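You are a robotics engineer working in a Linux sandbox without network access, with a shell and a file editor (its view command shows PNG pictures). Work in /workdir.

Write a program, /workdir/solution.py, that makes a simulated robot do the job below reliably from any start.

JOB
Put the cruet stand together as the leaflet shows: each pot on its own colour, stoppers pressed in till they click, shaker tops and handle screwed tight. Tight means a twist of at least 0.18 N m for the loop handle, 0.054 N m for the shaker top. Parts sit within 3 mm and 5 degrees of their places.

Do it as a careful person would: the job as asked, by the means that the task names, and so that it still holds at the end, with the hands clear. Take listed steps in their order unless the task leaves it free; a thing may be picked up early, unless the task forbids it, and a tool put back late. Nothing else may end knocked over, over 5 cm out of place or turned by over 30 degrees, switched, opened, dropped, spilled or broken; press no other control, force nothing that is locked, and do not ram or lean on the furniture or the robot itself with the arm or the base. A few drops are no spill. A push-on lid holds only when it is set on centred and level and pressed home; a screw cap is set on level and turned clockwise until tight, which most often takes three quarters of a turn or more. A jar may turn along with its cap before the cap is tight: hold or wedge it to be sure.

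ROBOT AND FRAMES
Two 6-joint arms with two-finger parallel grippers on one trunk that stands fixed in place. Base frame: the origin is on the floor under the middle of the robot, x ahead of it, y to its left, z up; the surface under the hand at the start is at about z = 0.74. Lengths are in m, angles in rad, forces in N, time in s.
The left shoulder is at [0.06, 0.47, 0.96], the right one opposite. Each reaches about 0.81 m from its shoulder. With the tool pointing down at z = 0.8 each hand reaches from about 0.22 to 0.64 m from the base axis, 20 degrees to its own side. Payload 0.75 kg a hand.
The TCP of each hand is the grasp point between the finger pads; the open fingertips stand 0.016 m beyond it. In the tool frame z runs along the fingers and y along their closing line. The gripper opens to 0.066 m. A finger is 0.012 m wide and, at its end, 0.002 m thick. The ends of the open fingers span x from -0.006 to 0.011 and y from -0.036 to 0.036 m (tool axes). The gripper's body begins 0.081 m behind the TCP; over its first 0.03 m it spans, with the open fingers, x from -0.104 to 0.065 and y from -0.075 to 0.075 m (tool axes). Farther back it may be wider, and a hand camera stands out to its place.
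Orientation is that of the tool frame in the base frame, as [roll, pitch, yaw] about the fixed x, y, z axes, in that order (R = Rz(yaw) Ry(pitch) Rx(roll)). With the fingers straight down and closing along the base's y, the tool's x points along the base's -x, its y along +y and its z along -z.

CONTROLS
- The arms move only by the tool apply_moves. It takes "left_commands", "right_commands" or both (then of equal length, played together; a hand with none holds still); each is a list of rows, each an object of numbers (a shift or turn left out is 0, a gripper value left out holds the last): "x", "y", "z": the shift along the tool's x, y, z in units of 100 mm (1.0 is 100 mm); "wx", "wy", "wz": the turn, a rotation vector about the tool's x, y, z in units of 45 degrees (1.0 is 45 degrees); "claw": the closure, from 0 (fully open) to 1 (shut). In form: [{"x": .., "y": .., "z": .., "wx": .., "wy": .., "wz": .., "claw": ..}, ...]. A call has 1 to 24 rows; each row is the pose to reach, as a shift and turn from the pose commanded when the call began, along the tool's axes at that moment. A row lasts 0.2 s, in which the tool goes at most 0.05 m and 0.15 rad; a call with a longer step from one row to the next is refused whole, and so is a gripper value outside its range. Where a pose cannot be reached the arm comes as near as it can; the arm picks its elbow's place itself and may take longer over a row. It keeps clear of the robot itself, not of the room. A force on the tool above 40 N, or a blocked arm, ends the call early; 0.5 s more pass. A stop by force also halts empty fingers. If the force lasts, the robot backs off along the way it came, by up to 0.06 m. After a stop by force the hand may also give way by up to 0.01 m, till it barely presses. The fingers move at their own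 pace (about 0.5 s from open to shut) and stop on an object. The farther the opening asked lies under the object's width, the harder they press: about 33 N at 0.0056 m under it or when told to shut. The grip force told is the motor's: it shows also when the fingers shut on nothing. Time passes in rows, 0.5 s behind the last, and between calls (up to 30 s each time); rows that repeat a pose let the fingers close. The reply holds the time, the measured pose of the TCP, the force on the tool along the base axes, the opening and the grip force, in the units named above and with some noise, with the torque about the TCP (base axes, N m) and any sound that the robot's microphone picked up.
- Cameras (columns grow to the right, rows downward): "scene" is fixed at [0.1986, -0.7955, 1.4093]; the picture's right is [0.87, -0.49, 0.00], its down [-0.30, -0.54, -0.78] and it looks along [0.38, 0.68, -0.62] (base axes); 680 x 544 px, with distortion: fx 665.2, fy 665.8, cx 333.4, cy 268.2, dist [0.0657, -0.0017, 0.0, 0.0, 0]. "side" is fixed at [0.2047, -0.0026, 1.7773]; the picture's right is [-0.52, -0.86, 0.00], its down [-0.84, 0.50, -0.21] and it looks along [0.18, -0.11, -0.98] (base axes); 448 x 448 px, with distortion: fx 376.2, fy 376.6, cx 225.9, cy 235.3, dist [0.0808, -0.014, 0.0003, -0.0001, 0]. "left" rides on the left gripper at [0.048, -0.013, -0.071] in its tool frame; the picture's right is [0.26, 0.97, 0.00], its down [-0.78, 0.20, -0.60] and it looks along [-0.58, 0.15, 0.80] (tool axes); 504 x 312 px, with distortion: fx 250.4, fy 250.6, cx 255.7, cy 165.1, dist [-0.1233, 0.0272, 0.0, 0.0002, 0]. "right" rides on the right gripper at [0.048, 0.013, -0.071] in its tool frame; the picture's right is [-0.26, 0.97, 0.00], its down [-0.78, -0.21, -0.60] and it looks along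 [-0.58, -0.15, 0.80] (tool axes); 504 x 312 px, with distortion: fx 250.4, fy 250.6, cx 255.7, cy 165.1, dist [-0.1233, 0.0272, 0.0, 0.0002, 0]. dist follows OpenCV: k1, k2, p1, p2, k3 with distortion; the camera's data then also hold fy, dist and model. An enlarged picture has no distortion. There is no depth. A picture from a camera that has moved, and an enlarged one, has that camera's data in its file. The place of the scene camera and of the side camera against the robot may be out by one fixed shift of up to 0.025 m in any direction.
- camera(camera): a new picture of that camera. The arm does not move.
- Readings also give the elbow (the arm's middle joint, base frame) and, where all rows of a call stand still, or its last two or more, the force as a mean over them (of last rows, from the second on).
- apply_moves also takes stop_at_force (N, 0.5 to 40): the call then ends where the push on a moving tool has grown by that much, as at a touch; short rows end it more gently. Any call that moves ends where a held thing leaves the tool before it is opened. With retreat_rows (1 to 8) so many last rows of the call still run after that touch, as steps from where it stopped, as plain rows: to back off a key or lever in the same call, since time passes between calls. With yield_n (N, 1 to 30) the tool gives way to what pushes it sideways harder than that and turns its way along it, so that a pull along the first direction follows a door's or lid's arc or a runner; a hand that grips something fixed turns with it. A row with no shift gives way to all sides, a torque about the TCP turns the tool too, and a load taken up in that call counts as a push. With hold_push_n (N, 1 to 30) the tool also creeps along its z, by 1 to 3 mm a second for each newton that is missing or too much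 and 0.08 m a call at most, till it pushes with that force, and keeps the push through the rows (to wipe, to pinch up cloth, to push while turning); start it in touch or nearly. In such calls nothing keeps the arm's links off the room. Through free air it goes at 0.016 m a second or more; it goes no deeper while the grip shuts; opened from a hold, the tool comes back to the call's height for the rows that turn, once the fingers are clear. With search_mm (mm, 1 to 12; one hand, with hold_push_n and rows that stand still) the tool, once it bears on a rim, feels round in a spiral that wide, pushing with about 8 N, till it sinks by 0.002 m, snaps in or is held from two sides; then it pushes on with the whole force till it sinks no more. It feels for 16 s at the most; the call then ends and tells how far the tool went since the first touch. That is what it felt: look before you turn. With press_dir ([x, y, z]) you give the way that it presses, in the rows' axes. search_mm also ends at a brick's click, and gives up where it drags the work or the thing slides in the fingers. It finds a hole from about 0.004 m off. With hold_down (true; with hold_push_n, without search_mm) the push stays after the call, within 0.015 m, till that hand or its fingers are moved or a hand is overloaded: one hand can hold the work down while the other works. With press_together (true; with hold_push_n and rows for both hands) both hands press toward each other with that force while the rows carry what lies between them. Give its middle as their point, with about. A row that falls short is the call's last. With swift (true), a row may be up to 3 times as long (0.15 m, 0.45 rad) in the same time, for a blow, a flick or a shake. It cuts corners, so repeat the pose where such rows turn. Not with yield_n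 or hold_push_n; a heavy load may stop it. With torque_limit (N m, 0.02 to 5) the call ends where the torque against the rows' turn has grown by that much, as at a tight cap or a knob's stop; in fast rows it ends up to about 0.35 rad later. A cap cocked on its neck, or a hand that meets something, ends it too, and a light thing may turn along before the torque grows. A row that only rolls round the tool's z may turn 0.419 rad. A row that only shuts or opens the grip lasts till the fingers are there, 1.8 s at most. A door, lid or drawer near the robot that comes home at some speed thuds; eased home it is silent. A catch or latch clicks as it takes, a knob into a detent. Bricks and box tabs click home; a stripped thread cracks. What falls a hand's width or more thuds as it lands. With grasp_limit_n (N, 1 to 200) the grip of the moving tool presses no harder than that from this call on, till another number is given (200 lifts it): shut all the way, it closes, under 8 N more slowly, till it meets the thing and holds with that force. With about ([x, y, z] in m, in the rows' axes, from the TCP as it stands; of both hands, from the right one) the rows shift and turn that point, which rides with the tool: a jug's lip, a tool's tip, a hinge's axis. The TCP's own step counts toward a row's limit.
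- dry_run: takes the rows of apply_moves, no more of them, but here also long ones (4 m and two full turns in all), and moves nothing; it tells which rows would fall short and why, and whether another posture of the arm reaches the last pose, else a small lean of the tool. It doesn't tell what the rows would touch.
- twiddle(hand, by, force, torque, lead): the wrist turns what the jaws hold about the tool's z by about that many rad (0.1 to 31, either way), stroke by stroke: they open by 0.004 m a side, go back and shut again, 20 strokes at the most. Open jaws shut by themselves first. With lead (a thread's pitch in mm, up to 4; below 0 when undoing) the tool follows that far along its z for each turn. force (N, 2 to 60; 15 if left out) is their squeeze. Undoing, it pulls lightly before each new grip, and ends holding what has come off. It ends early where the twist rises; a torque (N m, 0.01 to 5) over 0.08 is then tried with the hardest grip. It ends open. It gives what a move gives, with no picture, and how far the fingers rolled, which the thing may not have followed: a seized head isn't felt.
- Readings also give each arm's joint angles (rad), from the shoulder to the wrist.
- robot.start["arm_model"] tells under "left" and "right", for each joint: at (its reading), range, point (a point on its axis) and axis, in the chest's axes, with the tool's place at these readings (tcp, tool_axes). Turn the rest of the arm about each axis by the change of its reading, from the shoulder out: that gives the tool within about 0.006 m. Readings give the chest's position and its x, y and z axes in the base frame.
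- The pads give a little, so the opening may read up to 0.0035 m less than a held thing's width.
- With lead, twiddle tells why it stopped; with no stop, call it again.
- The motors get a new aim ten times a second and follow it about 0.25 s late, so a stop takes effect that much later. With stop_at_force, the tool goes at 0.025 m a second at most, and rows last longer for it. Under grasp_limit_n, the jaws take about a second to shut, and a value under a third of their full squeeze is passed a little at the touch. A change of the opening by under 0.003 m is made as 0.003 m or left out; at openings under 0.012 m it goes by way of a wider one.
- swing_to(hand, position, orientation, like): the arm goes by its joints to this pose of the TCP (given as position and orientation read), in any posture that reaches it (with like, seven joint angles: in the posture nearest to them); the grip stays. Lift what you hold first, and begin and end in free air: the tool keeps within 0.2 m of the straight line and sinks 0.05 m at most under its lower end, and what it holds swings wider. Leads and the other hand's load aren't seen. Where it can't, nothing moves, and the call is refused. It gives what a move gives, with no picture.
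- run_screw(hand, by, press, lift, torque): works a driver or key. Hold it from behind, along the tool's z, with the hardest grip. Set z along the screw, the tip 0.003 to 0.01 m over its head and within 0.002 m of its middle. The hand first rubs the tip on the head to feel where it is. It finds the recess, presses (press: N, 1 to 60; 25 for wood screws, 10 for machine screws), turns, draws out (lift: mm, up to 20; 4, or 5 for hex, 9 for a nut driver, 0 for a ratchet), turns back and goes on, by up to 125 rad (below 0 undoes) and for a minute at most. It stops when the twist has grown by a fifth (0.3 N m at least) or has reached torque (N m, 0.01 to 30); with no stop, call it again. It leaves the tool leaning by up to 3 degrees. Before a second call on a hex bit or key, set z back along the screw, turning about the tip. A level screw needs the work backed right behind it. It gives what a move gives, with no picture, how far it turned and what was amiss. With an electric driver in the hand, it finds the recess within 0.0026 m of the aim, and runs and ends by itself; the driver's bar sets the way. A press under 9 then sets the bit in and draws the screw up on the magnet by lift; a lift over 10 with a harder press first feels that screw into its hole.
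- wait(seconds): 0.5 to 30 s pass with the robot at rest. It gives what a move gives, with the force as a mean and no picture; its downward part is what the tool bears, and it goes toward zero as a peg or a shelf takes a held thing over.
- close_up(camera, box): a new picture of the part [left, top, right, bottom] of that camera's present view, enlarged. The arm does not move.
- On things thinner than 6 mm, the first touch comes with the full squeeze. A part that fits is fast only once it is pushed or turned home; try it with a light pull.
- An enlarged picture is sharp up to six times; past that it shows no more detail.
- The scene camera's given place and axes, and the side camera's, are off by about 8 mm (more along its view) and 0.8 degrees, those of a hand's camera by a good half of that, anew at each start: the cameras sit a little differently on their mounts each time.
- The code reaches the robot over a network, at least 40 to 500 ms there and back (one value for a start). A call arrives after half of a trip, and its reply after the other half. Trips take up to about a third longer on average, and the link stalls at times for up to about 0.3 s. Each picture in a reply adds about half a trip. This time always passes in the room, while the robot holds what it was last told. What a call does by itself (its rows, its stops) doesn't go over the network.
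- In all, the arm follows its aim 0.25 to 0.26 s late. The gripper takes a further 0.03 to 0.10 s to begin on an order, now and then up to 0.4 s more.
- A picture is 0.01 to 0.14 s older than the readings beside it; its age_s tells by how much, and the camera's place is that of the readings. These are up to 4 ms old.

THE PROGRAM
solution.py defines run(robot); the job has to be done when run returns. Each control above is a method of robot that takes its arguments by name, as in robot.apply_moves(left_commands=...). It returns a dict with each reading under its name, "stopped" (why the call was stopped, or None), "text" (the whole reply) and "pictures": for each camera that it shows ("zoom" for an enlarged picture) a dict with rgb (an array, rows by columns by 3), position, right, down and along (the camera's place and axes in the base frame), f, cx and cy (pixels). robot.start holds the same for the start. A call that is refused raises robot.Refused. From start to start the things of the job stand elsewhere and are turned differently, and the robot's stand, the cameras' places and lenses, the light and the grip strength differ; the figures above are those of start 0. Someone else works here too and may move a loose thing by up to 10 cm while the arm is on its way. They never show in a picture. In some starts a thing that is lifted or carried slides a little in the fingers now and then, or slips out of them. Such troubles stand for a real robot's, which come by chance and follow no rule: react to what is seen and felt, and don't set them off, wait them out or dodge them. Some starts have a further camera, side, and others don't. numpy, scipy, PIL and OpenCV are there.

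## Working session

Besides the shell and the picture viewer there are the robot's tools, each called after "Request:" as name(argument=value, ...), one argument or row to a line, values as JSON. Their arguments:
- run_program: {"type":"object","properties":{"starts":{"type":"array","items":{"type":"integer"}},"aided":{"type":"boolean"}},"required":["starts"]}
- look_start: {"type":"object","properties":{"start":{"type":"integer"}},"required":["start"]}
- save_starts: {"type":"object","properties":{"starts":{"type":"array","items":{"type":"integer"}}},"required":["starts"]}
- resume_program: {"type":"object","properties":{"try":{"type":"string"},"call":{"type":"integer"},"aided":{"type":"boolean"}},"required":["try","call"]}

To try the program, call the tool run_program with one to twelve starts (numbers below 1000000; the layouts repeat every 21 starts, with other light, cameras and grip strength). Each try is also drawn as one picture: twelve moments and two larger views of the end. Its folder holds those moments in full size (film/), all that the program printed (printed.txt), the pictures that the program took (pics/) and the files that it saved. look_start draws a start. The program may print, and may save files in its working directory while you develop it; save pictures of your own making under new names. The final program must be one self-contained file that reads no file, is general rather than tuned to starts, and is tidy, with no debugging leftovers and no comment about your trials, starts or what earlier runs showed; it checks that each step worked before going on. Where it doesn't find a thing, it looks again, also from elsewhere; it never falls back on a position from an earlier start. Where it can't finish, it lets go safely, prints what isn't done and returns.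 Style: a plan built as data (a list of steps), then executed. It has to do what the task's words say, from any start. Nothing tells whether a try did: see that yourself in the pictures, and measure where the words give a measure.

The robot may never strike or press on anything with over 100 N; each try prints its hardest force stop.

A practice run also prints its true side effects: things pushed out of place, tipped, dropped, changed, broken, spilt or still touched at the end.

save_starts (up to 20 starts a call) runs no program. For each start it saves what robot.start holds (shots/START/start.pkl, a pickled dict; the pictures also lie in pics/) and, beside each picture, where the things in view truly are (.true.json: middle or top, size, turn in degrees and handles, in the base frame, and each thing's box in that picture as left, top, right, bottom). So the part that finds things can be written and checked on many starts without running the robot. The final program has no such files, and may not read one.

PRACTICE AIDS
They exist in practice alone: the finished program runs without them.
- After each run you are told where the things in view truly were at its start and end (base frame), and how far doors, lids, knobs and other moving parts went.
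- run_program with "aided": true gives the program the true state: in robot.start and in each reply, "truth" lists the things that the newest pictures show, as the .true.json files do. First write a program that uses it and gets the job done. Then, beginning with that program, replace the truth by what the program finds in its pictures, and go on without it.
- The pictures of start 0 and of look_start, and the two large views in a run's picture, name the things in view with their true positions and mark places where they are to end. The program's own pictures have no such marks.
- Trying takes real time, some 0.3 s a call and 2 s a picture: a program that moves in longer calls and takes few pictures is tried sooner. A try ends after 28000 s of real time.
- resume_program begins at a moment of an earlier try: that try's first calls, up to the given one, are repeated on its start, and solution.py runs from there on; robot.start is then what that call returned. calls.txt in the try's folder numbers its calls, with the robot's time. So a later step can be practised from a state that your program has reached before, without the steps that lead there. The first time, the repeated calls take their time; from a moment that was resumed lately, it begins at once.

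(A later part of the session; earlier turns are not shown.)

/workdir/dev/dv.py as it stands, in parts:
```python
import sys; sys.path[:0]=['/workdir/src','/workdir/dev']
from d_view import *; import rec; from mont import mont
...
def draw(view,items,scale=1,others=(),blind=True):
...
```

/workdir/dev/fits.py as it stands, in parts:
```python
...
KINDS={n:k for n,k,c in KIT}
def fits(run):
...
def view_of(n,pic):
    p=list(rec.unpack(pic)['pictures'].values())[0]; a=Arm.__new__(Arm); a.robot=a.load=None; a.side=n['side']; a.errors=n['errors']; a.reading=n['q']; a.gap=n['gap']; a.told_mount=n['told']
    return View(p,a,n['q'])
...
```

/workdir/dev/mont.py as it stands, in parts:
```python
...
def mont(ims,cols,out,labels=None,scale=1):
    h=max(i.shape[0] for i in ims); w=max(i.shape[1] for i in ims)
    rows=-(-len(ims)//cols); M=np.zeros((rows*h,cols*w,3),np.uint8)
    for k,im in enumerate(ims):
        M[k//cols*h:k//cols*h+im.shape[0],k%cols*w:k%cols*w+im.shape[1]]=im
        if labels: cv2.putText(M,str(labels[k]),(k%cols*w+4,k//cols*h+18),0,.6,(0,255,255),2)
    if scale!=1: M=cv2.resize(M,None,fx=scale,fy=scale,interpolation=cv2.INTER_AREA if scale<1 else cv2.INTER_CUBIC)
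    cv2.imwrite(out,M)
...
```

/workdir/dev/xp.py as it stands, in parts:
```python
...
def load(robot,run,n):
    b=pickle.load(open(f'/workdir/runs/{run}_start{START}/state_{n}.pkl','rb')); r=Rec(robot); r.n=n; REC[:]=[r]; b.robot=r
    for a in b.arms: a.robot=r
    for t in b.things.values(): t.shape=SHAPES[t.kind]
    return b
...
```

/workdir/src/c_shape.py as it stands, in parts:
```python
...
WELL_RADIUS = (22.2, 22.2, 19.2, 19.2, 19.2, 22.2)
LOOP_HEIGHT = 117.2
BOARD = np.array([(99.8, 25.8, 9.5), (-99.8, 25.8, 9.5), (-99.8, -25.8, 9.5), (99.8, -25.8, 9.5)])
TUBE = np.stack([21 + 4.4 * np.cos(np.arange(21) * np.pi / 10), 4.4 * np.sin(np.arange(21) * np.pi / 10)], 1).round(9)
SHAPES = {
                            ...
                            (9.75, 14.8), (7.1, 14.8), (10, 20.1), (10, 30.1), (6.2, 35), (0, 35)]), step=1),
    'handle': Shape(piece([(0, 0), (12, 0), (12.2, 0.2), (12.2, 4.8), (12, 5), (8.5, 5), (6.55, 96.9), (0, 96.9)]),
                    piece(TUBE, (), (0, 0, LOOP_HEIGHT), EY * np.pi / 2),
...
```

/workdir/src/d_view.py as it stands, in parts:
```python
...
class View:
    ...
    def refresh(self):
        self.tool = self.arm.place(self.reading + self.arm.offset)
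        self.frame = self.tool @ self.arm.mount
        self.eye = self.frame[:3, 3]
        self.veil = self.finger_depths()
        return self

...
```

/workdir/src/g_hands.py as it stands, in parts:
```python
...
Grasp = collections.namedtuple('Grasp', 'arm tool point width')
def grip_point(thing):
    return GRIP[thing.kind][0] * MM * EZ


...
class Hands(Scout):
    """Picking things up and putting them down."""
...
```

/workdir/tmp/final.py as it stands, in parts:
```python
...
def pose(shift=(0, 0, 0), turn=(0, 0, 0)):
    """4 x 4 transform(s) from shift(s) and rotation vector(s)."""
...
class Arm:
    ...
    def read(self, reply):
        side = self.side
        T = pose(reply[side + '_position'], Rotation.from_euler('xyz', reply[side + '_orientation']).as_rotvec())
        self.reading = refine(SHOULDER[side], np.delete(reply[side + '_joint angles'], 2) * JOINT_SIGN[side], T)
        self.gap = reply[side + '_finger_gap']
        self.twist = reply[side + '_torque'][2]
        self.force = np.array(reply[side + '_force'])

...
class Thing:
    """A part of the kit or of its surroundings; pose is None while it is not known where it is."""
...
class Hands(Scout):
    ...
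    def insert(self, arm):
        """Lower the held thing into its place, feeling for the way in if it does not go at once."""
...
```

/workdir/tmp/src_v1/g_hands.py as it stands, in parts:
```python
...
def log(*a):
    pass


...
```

```bash
cd /workdir && cut -c1-230 runs/024_start21/log.txt | grep -v "push\|press\|review\|  found" | head -150
```

```text
[58 65] base 0.16 0.14 0.13 0.08 0.08 0.08 0.08 0.08
[61 72] base 0.29 0.06 0.05 0.05 0.05 0.04 0.03 0.03
[84 116] base 0.27 0.05 0.04 0.04 0.04 0.03 0.03 0.03
[102 148] calibrate [0.76 0.74 0.72 0.75 0.74 0.71 0.82 0.77 0.74 0.75 0.8  0.74] [2.19 5.59 0.5  2.24 0.13 4.46 2.28 3.73 0.87 2.93 3.32 3.45] [ 0.63 -0.09  0.74] [ 1.2  -0.14 -0.36 -3.83 -1.63 -3.88 -8.89  3.9  -0.96  1.03  0.99
[102 148] search 0 missing [] doubtful []
[102 148] == station base
[102 148] berth [ 0.63 -0.09  0.74] [ 0.44 -0.16  0.74] cost 3.7 ['second top']
[102 148] plan second top direct inf pick 0.2 put 0.0
[102 148]   staged 4.0 [ 0.36 -0.29  0.74]
[107 187] measure second top sup 0.71 share 1.00  [ 0.2  -1.07  0.46] [-0.09 -0.08 -0.13]
[112 193] take second top right miss [-0.86 -0.75 -1.7 ] gap 34.3 of 52 at [-0.21  1.27  9.82] tilt 10 q [  28.   44.   83.   -8.   45. -135.] [-2.3 -1.8  2. ]
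[117 202] in_hand second top sup 0.70 share 0.83  [-1.72  0.72  0.92] [-0.35 -0.69  0.09] | sup 0.70 share 0.83  [-1.72  0.72  0.94] [-0.35 -0.69  0.09] |
[125 211] measure second top sup 0.69 share 1.00 P [-0.07  0.71 -0.08] [-0.26  0.07 -0.01]
[125 211] drag cost 1.4
[130 221] measure base sup 0.77 share 0.64  [ 0.11 -1.16  0.24] [-0.07  0.13  0.14]
[135 226] take base right miss [ 1.1  -0.26 -0.6 ] gap 7.6 of 24 at [ 1.31 -0.24  9.91] tilt 40 q [  38.   62.   50.  -30.   35. -134.] [-9.3 -5.2  3.8]
[137 233]   drag [-6.25  6.14  5.09] [ 8.1  3.5 -2.7] 7.6
[138 234]   drag [-0.28  2.55  5.46] [ 3.7 -2.2 -2. ] 7.6
[154 265] base 0.4 0.18 0.07 0.07 0.06 0.05 0.05 0.05
[154 265] find_base 0.6661560596775924 [ 0.45 -0.16  0.74] 176.97258124366098
[154 265] == fit collar
[154 265] plan collar direct 0.4 pick 0.1 put 0.2
[158 270] measure collar sup 0.69 share 1.00  [-0.52  0.17 -0.15] [-0.05 -0.05  0.33]
[163 276] take collar right miss [-0.05 -0.31  0.89] gap 18.9 of 36 at [ 1.65 -0.03  7.69] tilt 20 q [ 23.  31. 110.  -7.  59. -13.] [2.4 0.9 5.8]
[167 284] in_hand collar sup 0.68 share 0.32  [-1.73 -2.38  1.89] [-0.08 -0.64  0.01] | sup 0.58 share 0.29  [-2.36 -6.37 -1.15] [ 2.56 -3.15 -0.01] |
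[169 285] measure base sup 0.77 share 0.51  [ 1.05 -0.87 -0.58] [ 0.1  -0.03 -0.11]
[173 291] probe [0. 0. 0.] miss [ 0.48 -0.13 -2.36] at [-1.65  1.45 -3.06] [2.1 5.  2.4]
[182 300] probe [2.2 0.  0. ] miss [-0.57 -0.48  0.17] at [4.79 4.02 0.6 ] [5.1 5.7 2.5]
[191 309] probe [-2.2  0.   0. ] miss [-0.85 -0.11  2.14] at [-1.    1.58 -6.56] [-3.3 -3.2  6.6]
[192 310]   down [-0.65  2.03 54.73] [-11.2  -8.   21.7]
[198 317] probe [1.1  1.91 0.  ] miss [-0.34  0.05 -2.66] at [ 0.34  2.48 -0.44] [1.2 2.5 2. ]
[205 325] probe [-1.1  -1.91  0.  ] miss [-0.08 -0.09  0.67] at [1.03 1.18 1.35] [5.1 4.  5.3]
[215 335] probe [-1.1   1.91  0.  ] miss [-0.44  0.26 -0.67] at [-1.12  2.07 -7.24] [-1.   0.4  2.1]
[216 336]   down [-0.82  2.19 54.37] [-7.5 -7.7 19.5]
[223 344] probe [ 1.1  -1.91  0.  ] miss [-0.57  0.02 -1.78] at [ 3.02 -0.26  1.84] [2.2 4.1 3.5]
[228 349] in_hand collar sup 0.39 share 0.44  [-3.22  4.8   0.98] [-1.73  1.4  -0.12] | sup 0.31 share 0.29  [ 3.75  3.8  -1.42] [ 5.14 -6.18 -0.07] |
[232 358] in_hand collar sup 0.60 share 0.44  [ 0.21 -2.67 -2.25] [-0.4  -0.33 -0.41] | sup 0.79 share 0.45  [ -3.97  -3.52 -11.83] [ 5.85 -7.18 -1.46] |
[232 358]   SLID
[235 361] in_hand collar sup 0.59 share 0.39  [-2.45  3.35  1.78] [ 1.32 -2.02 -0.07] | sup 0.61 share 0.47  [4.15 1.67 3.28] [-7.56  8.25  0.22] |
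[237 363] measure base sup 0.74 share 0.43  [-0.36  0.28 -0.59] [ 0.02 -0.01 -0.54]
[242 369] probe [0. 0. 0.] miss [0.89 0.22 1.74] at [-1.81 -0.34 -6.97] [-1.5  0.3  4.4]
[243 370]   down [ 1.54  1.24 54.76] [-5.2 -4.9 16.2]
[248 376] probe [3.5 0.  0. ] miss [ 0.61 -0.56 -1.35] at [ 3.26  0.99 -7.86] [-0.1  0.9  1.2]
[250 378]   down [ 5.22  1.54 41.92] [-4.8 -3.4 12.2]
[256 385] probe [-3.5  0.   0. ] miss [ 0.53 -0.1  -2.01] at [-4.19  0.14 -7.35] [-1.3  0.   2.5]
[257 386]   down [-0.4   1.75 53.91] [-8.2 -4.7 16.7]
[263 392] probe [1.75 3.03 0.  ] miss [-0.7   0.31 -2.04] at [ 2.3   2.62 -8.66] [-0.1 -1.6  2. ]
[264 394]   down [ 5.7   3.79 53.04] [-4.9 -0.8 14.9]
[270 400] probe [-1.75 -3.03  0.  ] miss [ 0.52 -0.32 -1.19] at [-0.8  -3.28 -8.25] [1.1 1.4 2.7]
[272 402]   down [ 0.91 -2.36 41.44] [-11.9  -9.3  20.6]
[279 410] probe [-1.75  3.03  0.  ] miss [ 0.1  -0.05 -1.71] at [-2.56  2.72 -8.28] [0.5 0.  0.8]
[281 413]   down [ 1.85  7.23 38.75] [0.1 4.2 6.5]
[287 420] probe [ 1.75 -3.03  0.  ] miss [0.19 0.38 1.19] at [ 3.34 -2.9  -9.59] [-0.1  0.4  0.9]
[288 421]   down [ 7.66 -2.71 49.95] [-2.2 -4.2 13.9]
[290 423] TROUBLE Trouble('the collar does not go in')
[298 436] in_hand collar sup 0.46 share 0.45  [-0.64  0.62 -0.06] [ 1.11 -2.43 -0.09] | sup 0.62 share 0.52  [-4.05  6.3   3.51] [-7.63  9.09  0.25] |
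[298 436]   SLID
[301 442] in_hand collar sup 0.63 share 0.52  [-0.46  0.87 -1.32] [ 0.87 -1.56 -0.22] | sup 0.72 share 0.50  [ 0.11  1.95 -3.73] [ 2.42 -3.63 -0.11] |
[301 442]   SLID
[309 451] measure collar sup 0.11 share 1.00  [ 5.86 -2.43 -0.18] [-0.71  0.42 -0.09]
[309 451] TROUBLE Lost('the collar is not where it was expected')
[313 455] search 0 missing ['collar'] doubtful []
[323 471] search 1 missing [] doubtful []
[323 471] plan collar direct 1.0 pick 0.1 put 0.2
[327 479] measure collar sup 0.74 share 1.00  [-1.18 -1.18  0.04] [-0.05 -0.07  0.14]
[332 484] take collar right miss [ 0.1  -0.17 -0.03] gap 0.0 of 36 at [ 0.59 -0.59  6.63] tilt 30 q [ 36.  34. 109. -28.  59. -35.] [-1.5 -1.1  1.2]
[334 487] TROUBLE Lost('the collar is not where it was expected')
[338 491] search 0 missing ['collar'] doubtful []
[350 511] search 1 missing [] doubtful []
[350 511] plan collar direct 0.8 pick 0.1 put 0.2
[354 519] measure collar sup 0.80 share 1.00  [ 0.86 -0.76  0.36] [0.1  0.07 0.01]
[359 525] take collar right miss [-0.27 -0.61 -0.86] gap 18.8 of 36 at [1.78 0.37 8.98] tilt 10 q [  19.   20.  128.   12.   39. -141.] [ 0.  -0.8  3.5]
[364 534] in_hand collar sup 0.80 share 0.35  [-0.78  1.61 -0.1 ] [-0.07 -0.27 -0.28] | sup 0.51 share 0.26  [-5.15  2.55  3.06] [-11.39 -20.03  -0.02] |
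[366 536] measure base sup 0.42 share 0.57  [-8.28 -3.73 -0.2 ] [ 0.02 -0.    0.01]
[372 542] probe [0. 0. 0.] miss [-0.35  0.57 -0.22] at [ 1.69 -0.09 -0.72] [2.8 0.5 7. ]
[381 552] probe [2.2 0.  0. ] miss [-0.21 -0.16  2.19] at [ 3.28  0.5  -0.74] [-0.5 -0.8  4.6]
[388 559] probe [-2.2  0.   0. ] miss [-0.25 -0.9   0.47] at [-1.78  1.62 -1.32] [ 2.4 -0.1  6.5]
[396 567] probe [1.1  1.91 0.  ] miss [-0.79  0.56  0.76] at [ 2.85  1.51 -1.99] [-0.3  0.4  4.6]
[402 574] probe [-1.1  -1.91  0.  ] miss [ 0.66 -0.45  0.08] at [-1.83 -2.47 -8.46] [0.4 1.1 1.6]
[406 578]   down [-1.64 -2.42 -1.65] [-3.  -1.   3.7]
[412 584] measure collar sup 0.71 share 0.88  [-3.03 -2.84  0.17] [0.24 0.19 1.49]
[412 584] sits collar [-2.97 -2.89  0.17] 0.3
[412 584] == fit gallery
[412 584] plan gallery direct inf pick 0.5 put 0.1
[412 584]   staged 7.0 [0.49 0.02 0.74]
[417 595] measure gallery sup 0.61 share 0.76  [-0.48  0.95  0.39] [-0.    0.04 -0.01]
[425 604] take gallery left miss [-0.13  1.11 -0.52] gap 21.0 of 37 at [0.17 0.57 8.95] tilt 30 q [ -33.   52.   70.  -22.   32. -140.] [-3.3  2.8  1.1]
[429 608] in_hand gallery sup 0.65 share 0.55  [-0.31 -0.93  0.99] [-0.01  0.09 -0.28] | sup 0.66 share 0.55  [-0.27 -0.96  1.01] [-0.04  0.07 -0.32] |
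[437 617] measure gallery sup 0.61 share 0.74  [-0.09  0.39  0.01] [-0.27  0.05 -0.33]
[437 617] plan gallery direct 2.7 pick 0.5 put 0.1
[442 630] measure gallery sup 0.61 share 0.77  [ 0.52 -0.93  0.33] [ 0.   -0.05 -0.33]
[450 638] take gallery right miss [-0.49 -0.49  0.67] gap 21.6 of 37 at [ 0.99 -0.2   8.  ] tilt 30 q [ 43.  62.  50.  21.  44. 139.] [-1.8 -3.3  1.4]
[454 644] in_hand gallery sup 0.67 share 0.50  [ 1.23 -0.87 -0.02] [-0.16 -0.03  0.  ] | sup 0.67 share 0.50  [ 1.18 -0.89 -0.08] [-0.18 -0.   -0.06] |
[456 645] measure base sup 0.66 share 0.37  [-1.37 -3.47 -0.6 ] [ 0.06  0.05 -0.29]
[462 652] probe [0. 0. 0.] miss [0.52 0.67 1.48] at [ 1.18 -0.95 -7.61] [ 0.5  0.7 -0.6]
[464 655]   down [ 1.44 -0.26  1.3 ] [ 0.5 -1.3  0.5]
[470 660] measure gallery sup 0.69 share 0.76  [0.28 0.55 0.39] [-0.55  0.01  0.49]
[470 660] sits gallery [0.29 0.65 0.39] 0.6
[470 660] == align gallery
[470 660] align -0.4905756029350068
[470 660] == fit oil cruet
[470 660] plan oil cruet direct 0.5 pick 0.1 put 0.0
[474 668] measure oil cruet sup 0.77 share 1.00  [-0.4   1.59  0.02] [-0.1  -0.24  0.1 ]
[480 675] take oil cruet right miss [ 0.18 -0.46  0.05] gap 20.9 of 38 at [ 1.19 -0.32  8.16] tilt 10 q [21. 48. 56. -0. 66.  1.] [ 2.4 -0.5  6.5]
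[484 680] in_hand oil cruet sup 0.81 share 0.66  [-0.92 -0.49  0.41] [-1.09 -0.32  0.11] | sup 0.54 share 0.67  [4.   0.12 0.9 ] [ 1.02 -3.52 -0.91] |
[486 682] measure gallery sup 0.63 share 0.53  [-0.99  0.84  0.02] [-0.01 -0.01 -0.  ]
[491 688] probe [0. 0. 0.] miss [-0.62 -0.38 -2.77] at [ 0.44 -1.85 -5.46] [-0.2 -0.2 -0.2]
[494 691]   down [1.43 0.63 1.82] [ 0.3 -1.4  0.3]
[500 697] measure oil cruet sup 0.82 share 0.78  [-0.59  0.33  0.19] [-0.09 -0.34 -0.83]
[500 697] sits oil cruet [-0.33  0.12  0.19] 0.4
[500 697] == fit vinegar cruet
[500 697] plan vinegar cruet direct 0.2 pick 0.1 put 0.0
[504 703] measure vinegar cruet sup 0.75 share 0.96  [-0.67  0.06  0.13] [-0.14 -0.23  0.03]
[511 710] take vinegar cruet right miss [-0.12 -0.65  1.02] gap 20.9 of 38 at [ 1.09 -0.33  7.88] tilt 10 q [14. 39. 74. -1. 58.  5.] [2.  1.  4.6]
[515 716] in_hand vinegar cruet sup 0.39 share 0.66  [1.74 2.96 1.11] [ 0.45 -0.06  0.17] | sup 0.44 share 0.70  [ 4.43  1.55 -4.63] [ 0.69 -2.91 -0.22] |
[517 718] measure gallery sup 0.64 share 0.27  [ 0.56 -0.39  0.06] [ 0.1   0.07 -0.  ]
[521 723] probe [0. 0. 0.] miss [ 0.09  0.95 -1.52] at [ 0.37 -0.27 -7.86] [0.6 0.4 0.9]
[523 726]   down [ 0.96 -0.27  0.83] [-0.3 -0.5  5.5]
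[529 732] measure vinegar cruet sup 0.78 share 0.80  [-0.4  -0.76  0.15] [-0.1  -0.25  0.51]
[529 732] sits vinegar cruet [-0.15 -0.83  0.15] 0.3
[529 732] == fit sauce cruet
[529 732] plan sauce cruet direct 1.0 pick 0.3 put 0.1
[533 740] measure sauce cruet sup 0.81 share 1.00  [-0.27  0.33  1.09] [-0.06 -0.13  0.28]
[538 745] take sauce cruet right miss [-0.04 -0.08  0.95] gap 21.1 of 38 at [ 0.68 -1.08  7.67] tilt 40 q [  10.   49.   62.  -32.   36. -131.] [-5.3 -0.8  1.4]
[542 752] in_hand sauce cruet sup 0.37 share 0.42  [ 6.69 -3.49 -0.09] [-0.8  -1.94 -0.  ] | sup 0.55 share 0.24  [ 2.91 -1.54 -1.26] [ 0.09 -0.37  0.  ] |
[545 755] in_hand sauce cruet sup 0.55 share 0.39  [-2.64  0.08  1.28] [-1.18  0.21  0.01] | sup 0.54 share 0.40  [-2.7  -0.01  1.44] [-1.19  0.19  0.01] |
[547 757] measure gallery sup 0.67 share 0.48  [ 0.58  0.01 -0.24] [-0.01 -0.1   0.56]
[550 761] probe [0. 0. 0.] miss [-0.26 -0.24 -0.76] at [ 3.5  -2.53 -8.68] [ 0.6 -1.2  3.9]
[552 764]   down [ 1.87 -2.18  1.27] [-0.8 -2.1  6.1]
[558 770] measure sauce cruet sup 0.79 share 0.73  [-0.8  -0.8   0.91] [ 1.45  0.37 -2.12]
[558 770] sits sauce cruet [-1.27  0.53  0.93] 1.5
[558 770] == fit oil stopper
[558 770] plan oil stopper direct 5.1 pick 0.1 put 0.1
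[564 785] measure oil stopper sup 0.80 share 1.00  [ 0.74  0.51 -0.32] [-0.51 -1.71  0.14]
[571 793] take oil stopper left miss [-1.17 -0.08 -1.85] gap 18.3 of 36 at [ 1.   -0.01 13.82] tilt 70 q [-26.  38.  98. -21.  61. 116.] [0.8 0.5 4.1]
[576 804] in_hand oil stopper sup 0.86 share 0.71  [-0.83 -0.51 -0.23] [ 0.42 -0.42 -0.9 ] | sup 0.86 share 0.71  [-0.78 -0.51 -0.07] [ 0.54 -0.8   0.24] |
[578 806] measure oil cruet sup 0.69 share 0.54  [-1.19  0.06 -0.43] [ 0.2  -0.05  0.01]
[584 813] probe [0. 0. 0.] miss [-0.27  0.06 -4.1 ] at [  0.47  -0.58 -10.13] [-1.4  3.6  2.5]
[585 814]   down [ 0.54 -1.02  0.06] [-2.   2.4  4.1]
[591 820] measure oil stopper sup 0.85 share 0.83  [ 1.24  0.6  -1.17] [ 0.17 -0.35 -0.86]
[591 820] sits oil stopper [ 1.3   0.5  -1.17] 0.4
[591 820] == click oil stopper
[599 835]     HEARD snap
[601 837] == fit vinegar stopper
[601 837] plan vinegar stopper direct 2.7 pick 0.2 put 0.1
[606 848] measure vinegar stopper sup 0.83 share 1.00  [ 0.92  2.01 -1.34] [ 0.03 -0.95 -0.09]
[612 854] take vinegar stopper left miss [-0.18 -0.47  0.28] gap 18.2 of 36 at [ 1.11 -0.42  8.48] tilt 80 q [-62.  38.  94.   2.  36.  -6.] [-0.7  3.9  1.7]
[617 864] in_hand vinegar stopper sup 0.82 share 0.68  [ 0.49 -1.44  0.14] [ 0.69 -0.37  0.42] | sup 0.81 share 0.67  [ 0.54 -1.52 -0.03] [ 0.64  0.02 -0.05] |
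[619 866] measure vinegar cruet sup 0.68 share 0.61  [-1.2   1.92 -0.45] [ 0.49  0.06 -0.04]
[624 872] probe [0. 0. 0.] miss [-0.78  0.62  1.23] at [ 1.59 -0.41 -8.99] [-1.9  4.8  2.4]
```

```bash
cd /workdir && cp -r src tmp/src_024 && cat dev/dv.py && cat > tmp/e1.py <<'EOF'
import sys; sys.path.insert(0,'/workdir/dev'); from ed import *
sub(C,"LOOP_HEIGHT = 117.2","LOOP_HEIGHT = 117")
sub(C,"21 + 4.4 * np.cos(np.arange(21) * np.pi / 10), 4.4 * np.sin","21 + 4 * np.cos(np.arange(21) * np.pi / 10), 4 * np.sin")
sub(C,"(6.55, 96.9), (0, 96.9)","(6.55, 96), (0, 96)")
EOF
python3 tmp/e1.py; cut -c1-230 runs/024_start21/log.txt | grep -v "push\|press\|review\|  found" | tail -75
```

```text
import sys; sys.path[:0]=['/workdir/src','/workdir/dev']
from d_view import *; import rec; from mont import mont
np.set_printoptions(precision=2,suppress=True,linewidth=220)
RUNS={s:f'009_start{s}' if s<32 else f'010_start{s}' for s in range(21,42)}
def dataset(s):
    L=rec.read(RUNS[s]); st=L[0][2]; arms={h:Arm(type('R',(),dict(start=st)),h) for h in SHOULDER}; rig=Rig(list(arms.values())); out={'survey':[],'cal':[]}
    for i,l in enumerate(L):
        if l[0]=='note' and l[1]['tag'] in out:
            n=l[1]; pics=[list(rec.unpack(m[2])['pictures'].values())[0] for m in L[i+1:i+(6 if n['tag']=='survey' else 3)]]
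            a=arms[n['side']]; a.reading=n['q']; a.gap=n['gap']; out[n['tag']].append([View(p,a) for p in pics])
    truth={}
    for l in L:
        for t in l[2].get('truth',[]): truth[(t['name'],round(t['centre'][0],2),round(t['centre'][1],2))]=t
    return rig,out,list(truth.values())
def draw(view,items,scale=1,others=(),blind=True):
    im=view.rgb[:,:,::-1].copy()
    m=np.isfinite(view.veil).repeat(4,0).repeat(4,1)[:im.shape[0],:im.shape[1]].astype(np.uint8)
    if blind: im[cv2.morphologyEx(m,cv2.MORPH_GRADIENT,np.ones((2,2)))>0]=(0,200,255)
    im=cv2.resize(im,None,fx=scale,fy=scale,interpolation=cv2.INTER_CUBIC)
    for shape,T in items:
        P,_=view.outline(shape,T,others)
        for u,ok in zip((view.project(carry(T,P))+.5)*scale-.5,view.shows(carry(T,P))):
            if abs(u).max()<1e4: cv2.circle(im,tuple(int(round(a*8)) for a in u),6,(255,0,255) if ok else (255,160,0),-1,cv2.LINE_AA,3)
    return im
def closeups(run):
    L=rec.read(run); st=rec.unpack(L[0][2]); out=[]
    for i,l in enumerate(L):
        if l[0]=='note' and l[1]['tag']=='close':
            n=l[1]; a=Arm(type('R',(),dict(start=st)),n['side']); a.errors=n['errors']+(run[:3]=='011')*.0007*np.eye(15)[8]; a.reading=n['q']; a.gap=n['gap']
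            out.append((n['name'],View(rec.unpack(L[i+1][2])['pictures']['zoom'],a)))
    return out
def fitto(im,w=400):
    k=w/max(im.shape[:2]); return cv2.resize(im,None,fx=k,fy=k,interpolation=cv2.INTER_AREA if k<1 else cv2.INTER_CUBIC)
[921 1264] == screw second top
[921 1264] sweep right [39.37 49.52 56.73 -0.   73.75  4.37] 84.36698578484011
[941 1291]    idle 0.05 [-0.02 -0.02  0.02 -0.01  0.02  0.04] [-1.78 -0.79 -2.03] [ 0.4  0.2 13.6] gap 34.3
[954 1307]    idle 0.05 [ 0.01  0.01 -0.05  0.01 -0.02  0.04] [-0.86 -1.79 -2.07] [ 3.1  1.4 15.5] gap 34.4
[966 1322]    idle 0.05 [-0.04 -0.02 -0.03 -0.03  0.01 -0.02] [-0.57 -0.21 -0.65] [ 2.   1.5 15.4] gap 34.9
[978 1337]    idle 0.05 [-0.01  0.02 -0.01  0.02 -0.03 -0.03] [-0.73  0.52 -1.14] [-2.5 -3.  12.9] gap 34.9
[994 1356]    idle 0.05 [ 0.   -0.03 -0.03 -0.03  0.04  0.  ] [-1.03 -1.87 -0.79] [-0.5  0.7 16.3] gap 34.9
[1007 1372]    idle 0.05 [ 0.04  0.02  0.02  0.   -0.01  0.02] [-1.14 -0.67 -1.02] [ 2.3 -0.1 11.9] gap 34.6
[1021 1389]    idle 0.05 [0.   0.01 0.01 0.1  0.16 0.14] [ 0.03 -2.55 -0.98] [-3.1 -2.1 16.2] gap 34.4
[1030 1399]    idle 0.05 [0.14 0.2 ] [ 0.31 -1.97  0.82] [ 0.6 -1.6 12.5] gap 34.3
[1039 1413] inspect second top [('0.69', array([-1.44,  0.54,  0.04]), '1.5'), ('0.69', array([-1.47,  0.55,  0.37]), '1.5'), ('0.43', array([-1.41,  0.58, -0.37]), '1.3'), ('0.43', array([-1.33,  0.35,  0.42]), '2.2')]
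[1039 1413] == fit crock
[1039 1413] plan crock direct 1.4 pick 0.1 put 0.6
[1043 1420] measure crock sup 0.89 share 1.00  [-2.38 -0.03  0.06] [-0.15 -0.02 -0.41]
[1049 1427] take crock right miss [ 0.81 -0.81  2.71] gap 34.9 of 52 at [ 1.35 -1.01  6.12] tilt 0 q [14. 35. 91. -0. 54.  4.] [-0.8  0.   3.7]
[1053 1434] in_hand crock sup 0.88 share 0.81  [0.59 0.41 0.69] [-0.97 -0.2   0.57] | sup 0.44 share 0.84  [ 2.58 -3.61 -4.71] [ 0.41 -2.05  0.09] |
[1055 1435] measure gallery sup 0.63 share 0.46  [-0.36  1.5   0.09] [ 0.03  0.01 -0.53]
[1059 1440] probe [0. 0. 0.] miss [-0.51  0.66 -1.04] at [ 0.38 -0.44 -9.72] [ 0.4 -0.5  0.7]
[1061 1443]   down [ 0.67  0.92 -0.06] [ 0.5 -1.1  4.5]
[1067 1449] measure crock sup 0.85 share 0.77  [-0.13  2.12 -0.47] [ 0.01  0.27 -0.67]
[1067 1449] sits crock [-0.14  2.25 -0.47] 0.3
[1067 1449] == fit liner
[1067 1449] plan liner direct 0.9 pick 0.0 put 0.5
[1071 1454] measure liner sup 0.89 share 1.00  [-0.07  1.34  0.53] [-0.2  -0.09 -0.08]
[1077 1461] take liner right miss [-1.11 -0.01 -0.27] gap 34.9 of 52 at [ 2.31 -1.16  8.99] tilt 10 q [ 13.  23. 113. -14.  46. 104.] [0.3 0.1 3.8]
[1081 1469] in_hand liner sup 0.85 share 0.88  [0.23 1.73 0.89] [-0.32  0.22  0.13] | sup 0.85 share 0.88  [0.23 1.73 0.88] [-0.31  0.22  0.14] |
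[1083 1471] measure crock sup 0.88 share 0.52  [-1.45 -1.67 -0.73] [-0.41 -0.23  0.01]
[1087 1476] probe [0. 0. 0.] miss [-0.17 -0.39  0.67] at [  0.69   0.37 -10.39] [ 0.1 -0.2  1.6]
[1090 1479]   down [ 0.63 -0.21  0.08] [-0.9 -0.1  7.1]
[1096 1485] measure liner sup 0.85 share 0.73  [ 0.87 -0.17 -0.29] [-0.24  0.16  0.24]
[1096 1485] sits liner [ 1.   -0.19 -0.29] 0.3
[1096 1485] == fit lid
[1096 1485] plan lid direct 0.6 pick 0.1 put 0.2
[1100 1490] measure lid sup 0.92 share 1.00  [-2.5   0.18  0.2 ] [-0.03 -0.07 -0.01]
[1107 1498] take lid right miss [ 0.28 -0.84  0.64] gap 12.5 of 30 at [ 1.31 -1.16  8.21] tilt 10 q [  3.  37.  93.   9.  42. -43.] [-3.7  0.3  1.2]
[1111 1503] in_hand lid sup 0.85 share 0.46  [-1.86  0.32  0.48] [ 0.03 -0.27 -0.  ] | sup 0.58 share 0.50  [-2.65 -0.74 -2.57] [-6.41  7.33  0.07] |
[1113 1505] measure liner sup 0.86 share 0.58  [0.44 0.01 0.08] [-0.43  0.51  0.  ]
[1118 1510] probe [0. 0. 0.] miss [-0.34  0.79  0.56] at [ 0.93 -0.05 -6.79] [-1.9 -1.   3.4]
[1119 1512]   down [ 1.    0.24 -0.51] [ 4.1  3.8 -1.7]
[1125 1517] measure lid sup 0.93 share 0.82  [ 0.32  0.79 -1.34] [-0.33 -0.19  0.35]
[1125 1517] sits lid [ 0.36  0.71 -1.34] 0.4
[1125 1517] == fit handle
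[1125 1517] plan handle direct 2.9 pick 0.2 put 0.0
[1129 1524] measure handle sup 0.45 share 0.61  [-0.18 -8.1  -0.63] [-0.13 -1.1  -0.29]
[1135 1531] take handle right miss [ 0.33 -1.13  1.9 ] gap 11.8 of 29 at [ 2.18  1.38 10.45] tilt 80 q [ 53.  39.  94.  14.  41. -82.] [-1.9 -1.9  3.2]
[1140 1543] in_hand handle sup 0.42 share 0.34  [ 1.11  1.36 -2.85] [ 0.15 -0.87  0.65] | sup 0.34 share 0.37  [ 14.98 -30.23   2.72] [ 0.22 23.07  0.87] |
[1142 1544] measure base sup 0.00 share 0.00  [ 4.35 -4.48 -0.44] [0. 0. 0.]
[1146 1549] probe [0. 0. 0.] miss [ 0.54 -0.37 -0.93] at [-2.31  4.11  0.29] [4.2 1.8 5.9]
[1152 1556] probe [2.2 0.  0. ] miss [-0.29  0.08 -2.12] at [ 1.57 -1.29 -3.13] [1.4 1.2 0.9]
[1153 1556]   down [ 4.22 -2.4  -0.25] [ 2.7 -1.1  3.1]
[1159 1562] measure handle sup 0.62 share 0.46  [-0.33  2.09 -1.19] [ 0.31 -0.4   2.8 ]
[1159 1562] sits handle [-0.9   2.35 -1.18] 0.5
[1159 1562] == screw handle
[1159 1562] sweep right [  37.85   30.67   66.76    0.     82.58 -147.15] 147.85088973920898
[1185 1601]    idle 0.03 [0.05 0.03 0.05 0.07 0.08 0.08 0.07 0.1  0.07 0.08] [ 0.37 -3.08  0.06] [-5.6 -4.1 12. ] gap 7.1
[1204 1626]    idle 0.03 [0.06 0.03 0.05 0.08 0.05 0.03 0.08 0.05 0.07 0.05 0.07 0.06] [ 0.2  -6.23 -5.77] [-3.9 -4.8  8.9] gap 4.8
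[1223 1651]    idle 0.03 [0.07 0.08 0.06 0.01 0.07 0.   0.03 0.08 0.06 0.01 0.08 0.03] [ 0.3  -3.89  0.9 ] [-1.3 -2.4 10.3] gap 7.1
[1242 1675]    idle 0.03 [0.06 0.05 0.05 0.03 0.05 0.06 0.08 0.05 0.08 0.08 0.05 0.1 ] [-0.53 -5.56 -6.81] [-1.3 -2.5 12.3] gap 4.9
[1260 1700]    idle 0.03 [0.03 0.03 0.1  0.05 0.   0.03 0.03 0.03 0.07 0.06 0.07 0.06] [-0.36 -4.32  1.15] [-2.5 -3.7 13.5] gap 7.1
[1281 1726]    idle 0.03 [0.05 0.08 0.03 0.05 0.03 0.05 0.05 0.08 0.05 0.03 0.03 0.03 0.06] [ 0.2  -3.95  1.01] [-2.7 -4.  10.2] gap 7.1
[1302 1753]    idle 0.03 [0.05 0.05 0.07 0.06 0.08 0.03 0.05 0.   0.06 0.05 0.01 0.03] [ 0.05 -4.86 -0.47] [ 2.8  1.  12.9] gap 7.1
[1320 1776]    idle 0.03 [0.03 0.01 0.07 0.03 0.01 0.06 0.03 0.05 0.07 0.01 0.08 0.07] [-0.84 -3.95 -0.47] [-4.3 -4.2 13.8] gap 7.1
[1332 1792]    idle 0.03 [0.05 0.03 0.03 0.08 0.2  0.47] [ 2.2  -2.36 -0.32] [ 5.6  0.7 10.4] gap 8.0
[1342 1810] inspect handle [('0.35', array([ 0.52, -1.32, -3.72]), '0.3'), ('0.36', array([-0.07, -1.29,  3.66]), '1.0'), ('0.22', array([-0.48, -1.03, -1.05]), '0.6'), ('0.16', array([-1.79,  1.93,  5.93]), '1.3')]
[1342 1810] TROUBLE Trouble('the handle is not screwed tight')
[1346 1815] sweep right [  37.85   30.67   66.76    0.     82.58 -147.15] 147.85088973920898
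[1362 1839]    idle 0.04 [0.67] [-0.36 -0.63 -2.25] [ 2.7 -0.9  6.3] gap 10.4
[1372 1858] inspect handle [('0.31', array([ 0.61, -2.15, -0.55]), '1.4'), ('0.35', array([ 0.11, -1.65,  5.3 ]), '1.0'), ('0.19', array([-0.18, -1.46,  0.14]), '0.8'), ('0.16', array([-1.03,  0.84,  4.64]), '0.4')]
[1372 1858] TROUBLE Trouble('the handle is not screwed tight')
[1376 1862] sweep right [  37.85   30.67   66.76    0.     82.58 -147.15] 147.85088973920898
[1392 1888]    idle 0.04 [] [-0.82 -0.5  -1.35] [-1.6 -1.2  3. ] gap 10.2
[1395 1891] TROUBLE Trouble('the fingers have no hold on the handle')
[1399 1895] sweep right [  37.85   30.67   66.76    0.     82.58 -147.15] 147.85088973920898
[1413 1910]    idle 0.04 [0.79] [-0.29 -0.26 -1.67] [-2.5 -2.8  3.8] gap 12.7
[1422 1926] inspect handle [('0.36', array([ 1.09, -1.32, -0.9 ]), '0.9'), ('0.32', array([ 0.12, -1.12,  4.46]), '0.5'), ('0.21', array([-0.08, -1.24,  0.05]), '0.4'), ('0.17', array([ 0.63, -0.24,  4.45]), '0.5')]
```

```bash
cd /workdir && cat > dev/mt.py <<'EOF'
"""offline cases for Hands.match: cases(run) -> dicts with view, thing kind, prior, others"""
from fits import *; import re,pickle,glob,types
from g_hands import *
def nums(s): return np.array([float(x) for x in re.findall(r'-?\d+\.\d*(?:e-?\d+)?',s)])
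def cases(run):
    lines=open(f'/workdir/runs/{run}/log.txt').read().split('\n'); out=[]; width=None
    for n,pic in fits(run):
        if 'prior' in n: out.append(dict(n,picture=pic,run=run)); continue
        mine=[l for l in lines if l.startswith('[%d '%n['pic'])]; l=[x for x in mine if ' measure ' in x or ' in_hand ' in x]
        if not l: continue
        l=l[0]; sh=SHAPES[KINDS[n['name']]]; F=n['pose']; body=l.split('] ',1)[1]
        if ' measure ' in l:
            v=nums(body); d,r=v[2:5]*MM,v[5:8]*DEG
            P=F@pose(sh.middle)@np.linalg.inv(pose(turn=r)); P[:3,3]-=d; P=P@pose(-sh.middle); how='measure'
        else:
            v=nums(body.split('|')[int(any('SLID' in x for x in mine))]); P=F@np.linalg.inv(pose(turn=v[5:8]*DEG)); P[:3,3]-=v[2:5]*MM; how='in_hand'
        out.append(dict(n,prior=P,how=how,picture=pic,run=run,sup=v[0],share=v[1]))
    return out
def bench(c):
    v=view_of(c,c['picture']); b=Hands.__new__(Hands); thing=Thing(c['name'],KINDS[c['name']],'metal'); thing.pose=c['prior']; arm=v.arm
    b.others=lambda *a:[(SHAPES[k],T) for k,T in c['others']]; b.photo=lambda *a:v; b.note=lambda *a,**k:0
    if c['how']=='in_hand':
        arm.load=thing; arm.hold=np.linalg.inv(v.tool)@c['prior']; arm.grasp=Grasp(arm,None,grip_point(thing),0)
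        if c['run'][:3]=='024': v.gap+=1.5*MM; v.refresh()
    return b,v,arm,thing
def show(items,out='tmp/m.png'):
    ims=[draw(v,[(sh,T)],1,[(SHAPES[k],X) for k,X in c['others']]) for c,v,sh,T,_ in items][:16]
    mont(ims,2 if len(ims)<5 else 3 if len(ims)<10 else 4,out,['%s %d %s %s'%(c['run'][9:],c['pic'],c['name'],t) for c,_,_,_,t in items][:16],scale=1 if len(ims)<10 else .78)
if __name__=='__main__':
    C=[c for r in sys.argv[1:] for c in cases(r)]; pickle.dump(C,open('tmp/cases.pkl','wb')); print(len(C),sum(c['how']=='in_hand' for c in C))
EOF
OMP_NUM_THREADS=1 python3 dev/mt.py 024_start21 024_start22 024_start26 024_start28
cat > tmp/t1.py <<'EOF'
import sys; sys.path[:0]=['/workdir/dev']
from mt import *
C=pickle.load(open('tmp/cases.pkl','rb'))
items=[]
for c in C:
    if c['how']=='in_hand' and (c['sup']<.62 or c['pic'] in(167,)):
        b,v,arm,t=bench(c); items.append((c,v,t.shape,c['prior'],'%.2f'%c['sup']))
print(len(items)); show(items)
EOF
OMP_NUM_THREADS=1 python3 tmp/t1.py
```

```text
225 61
16
```

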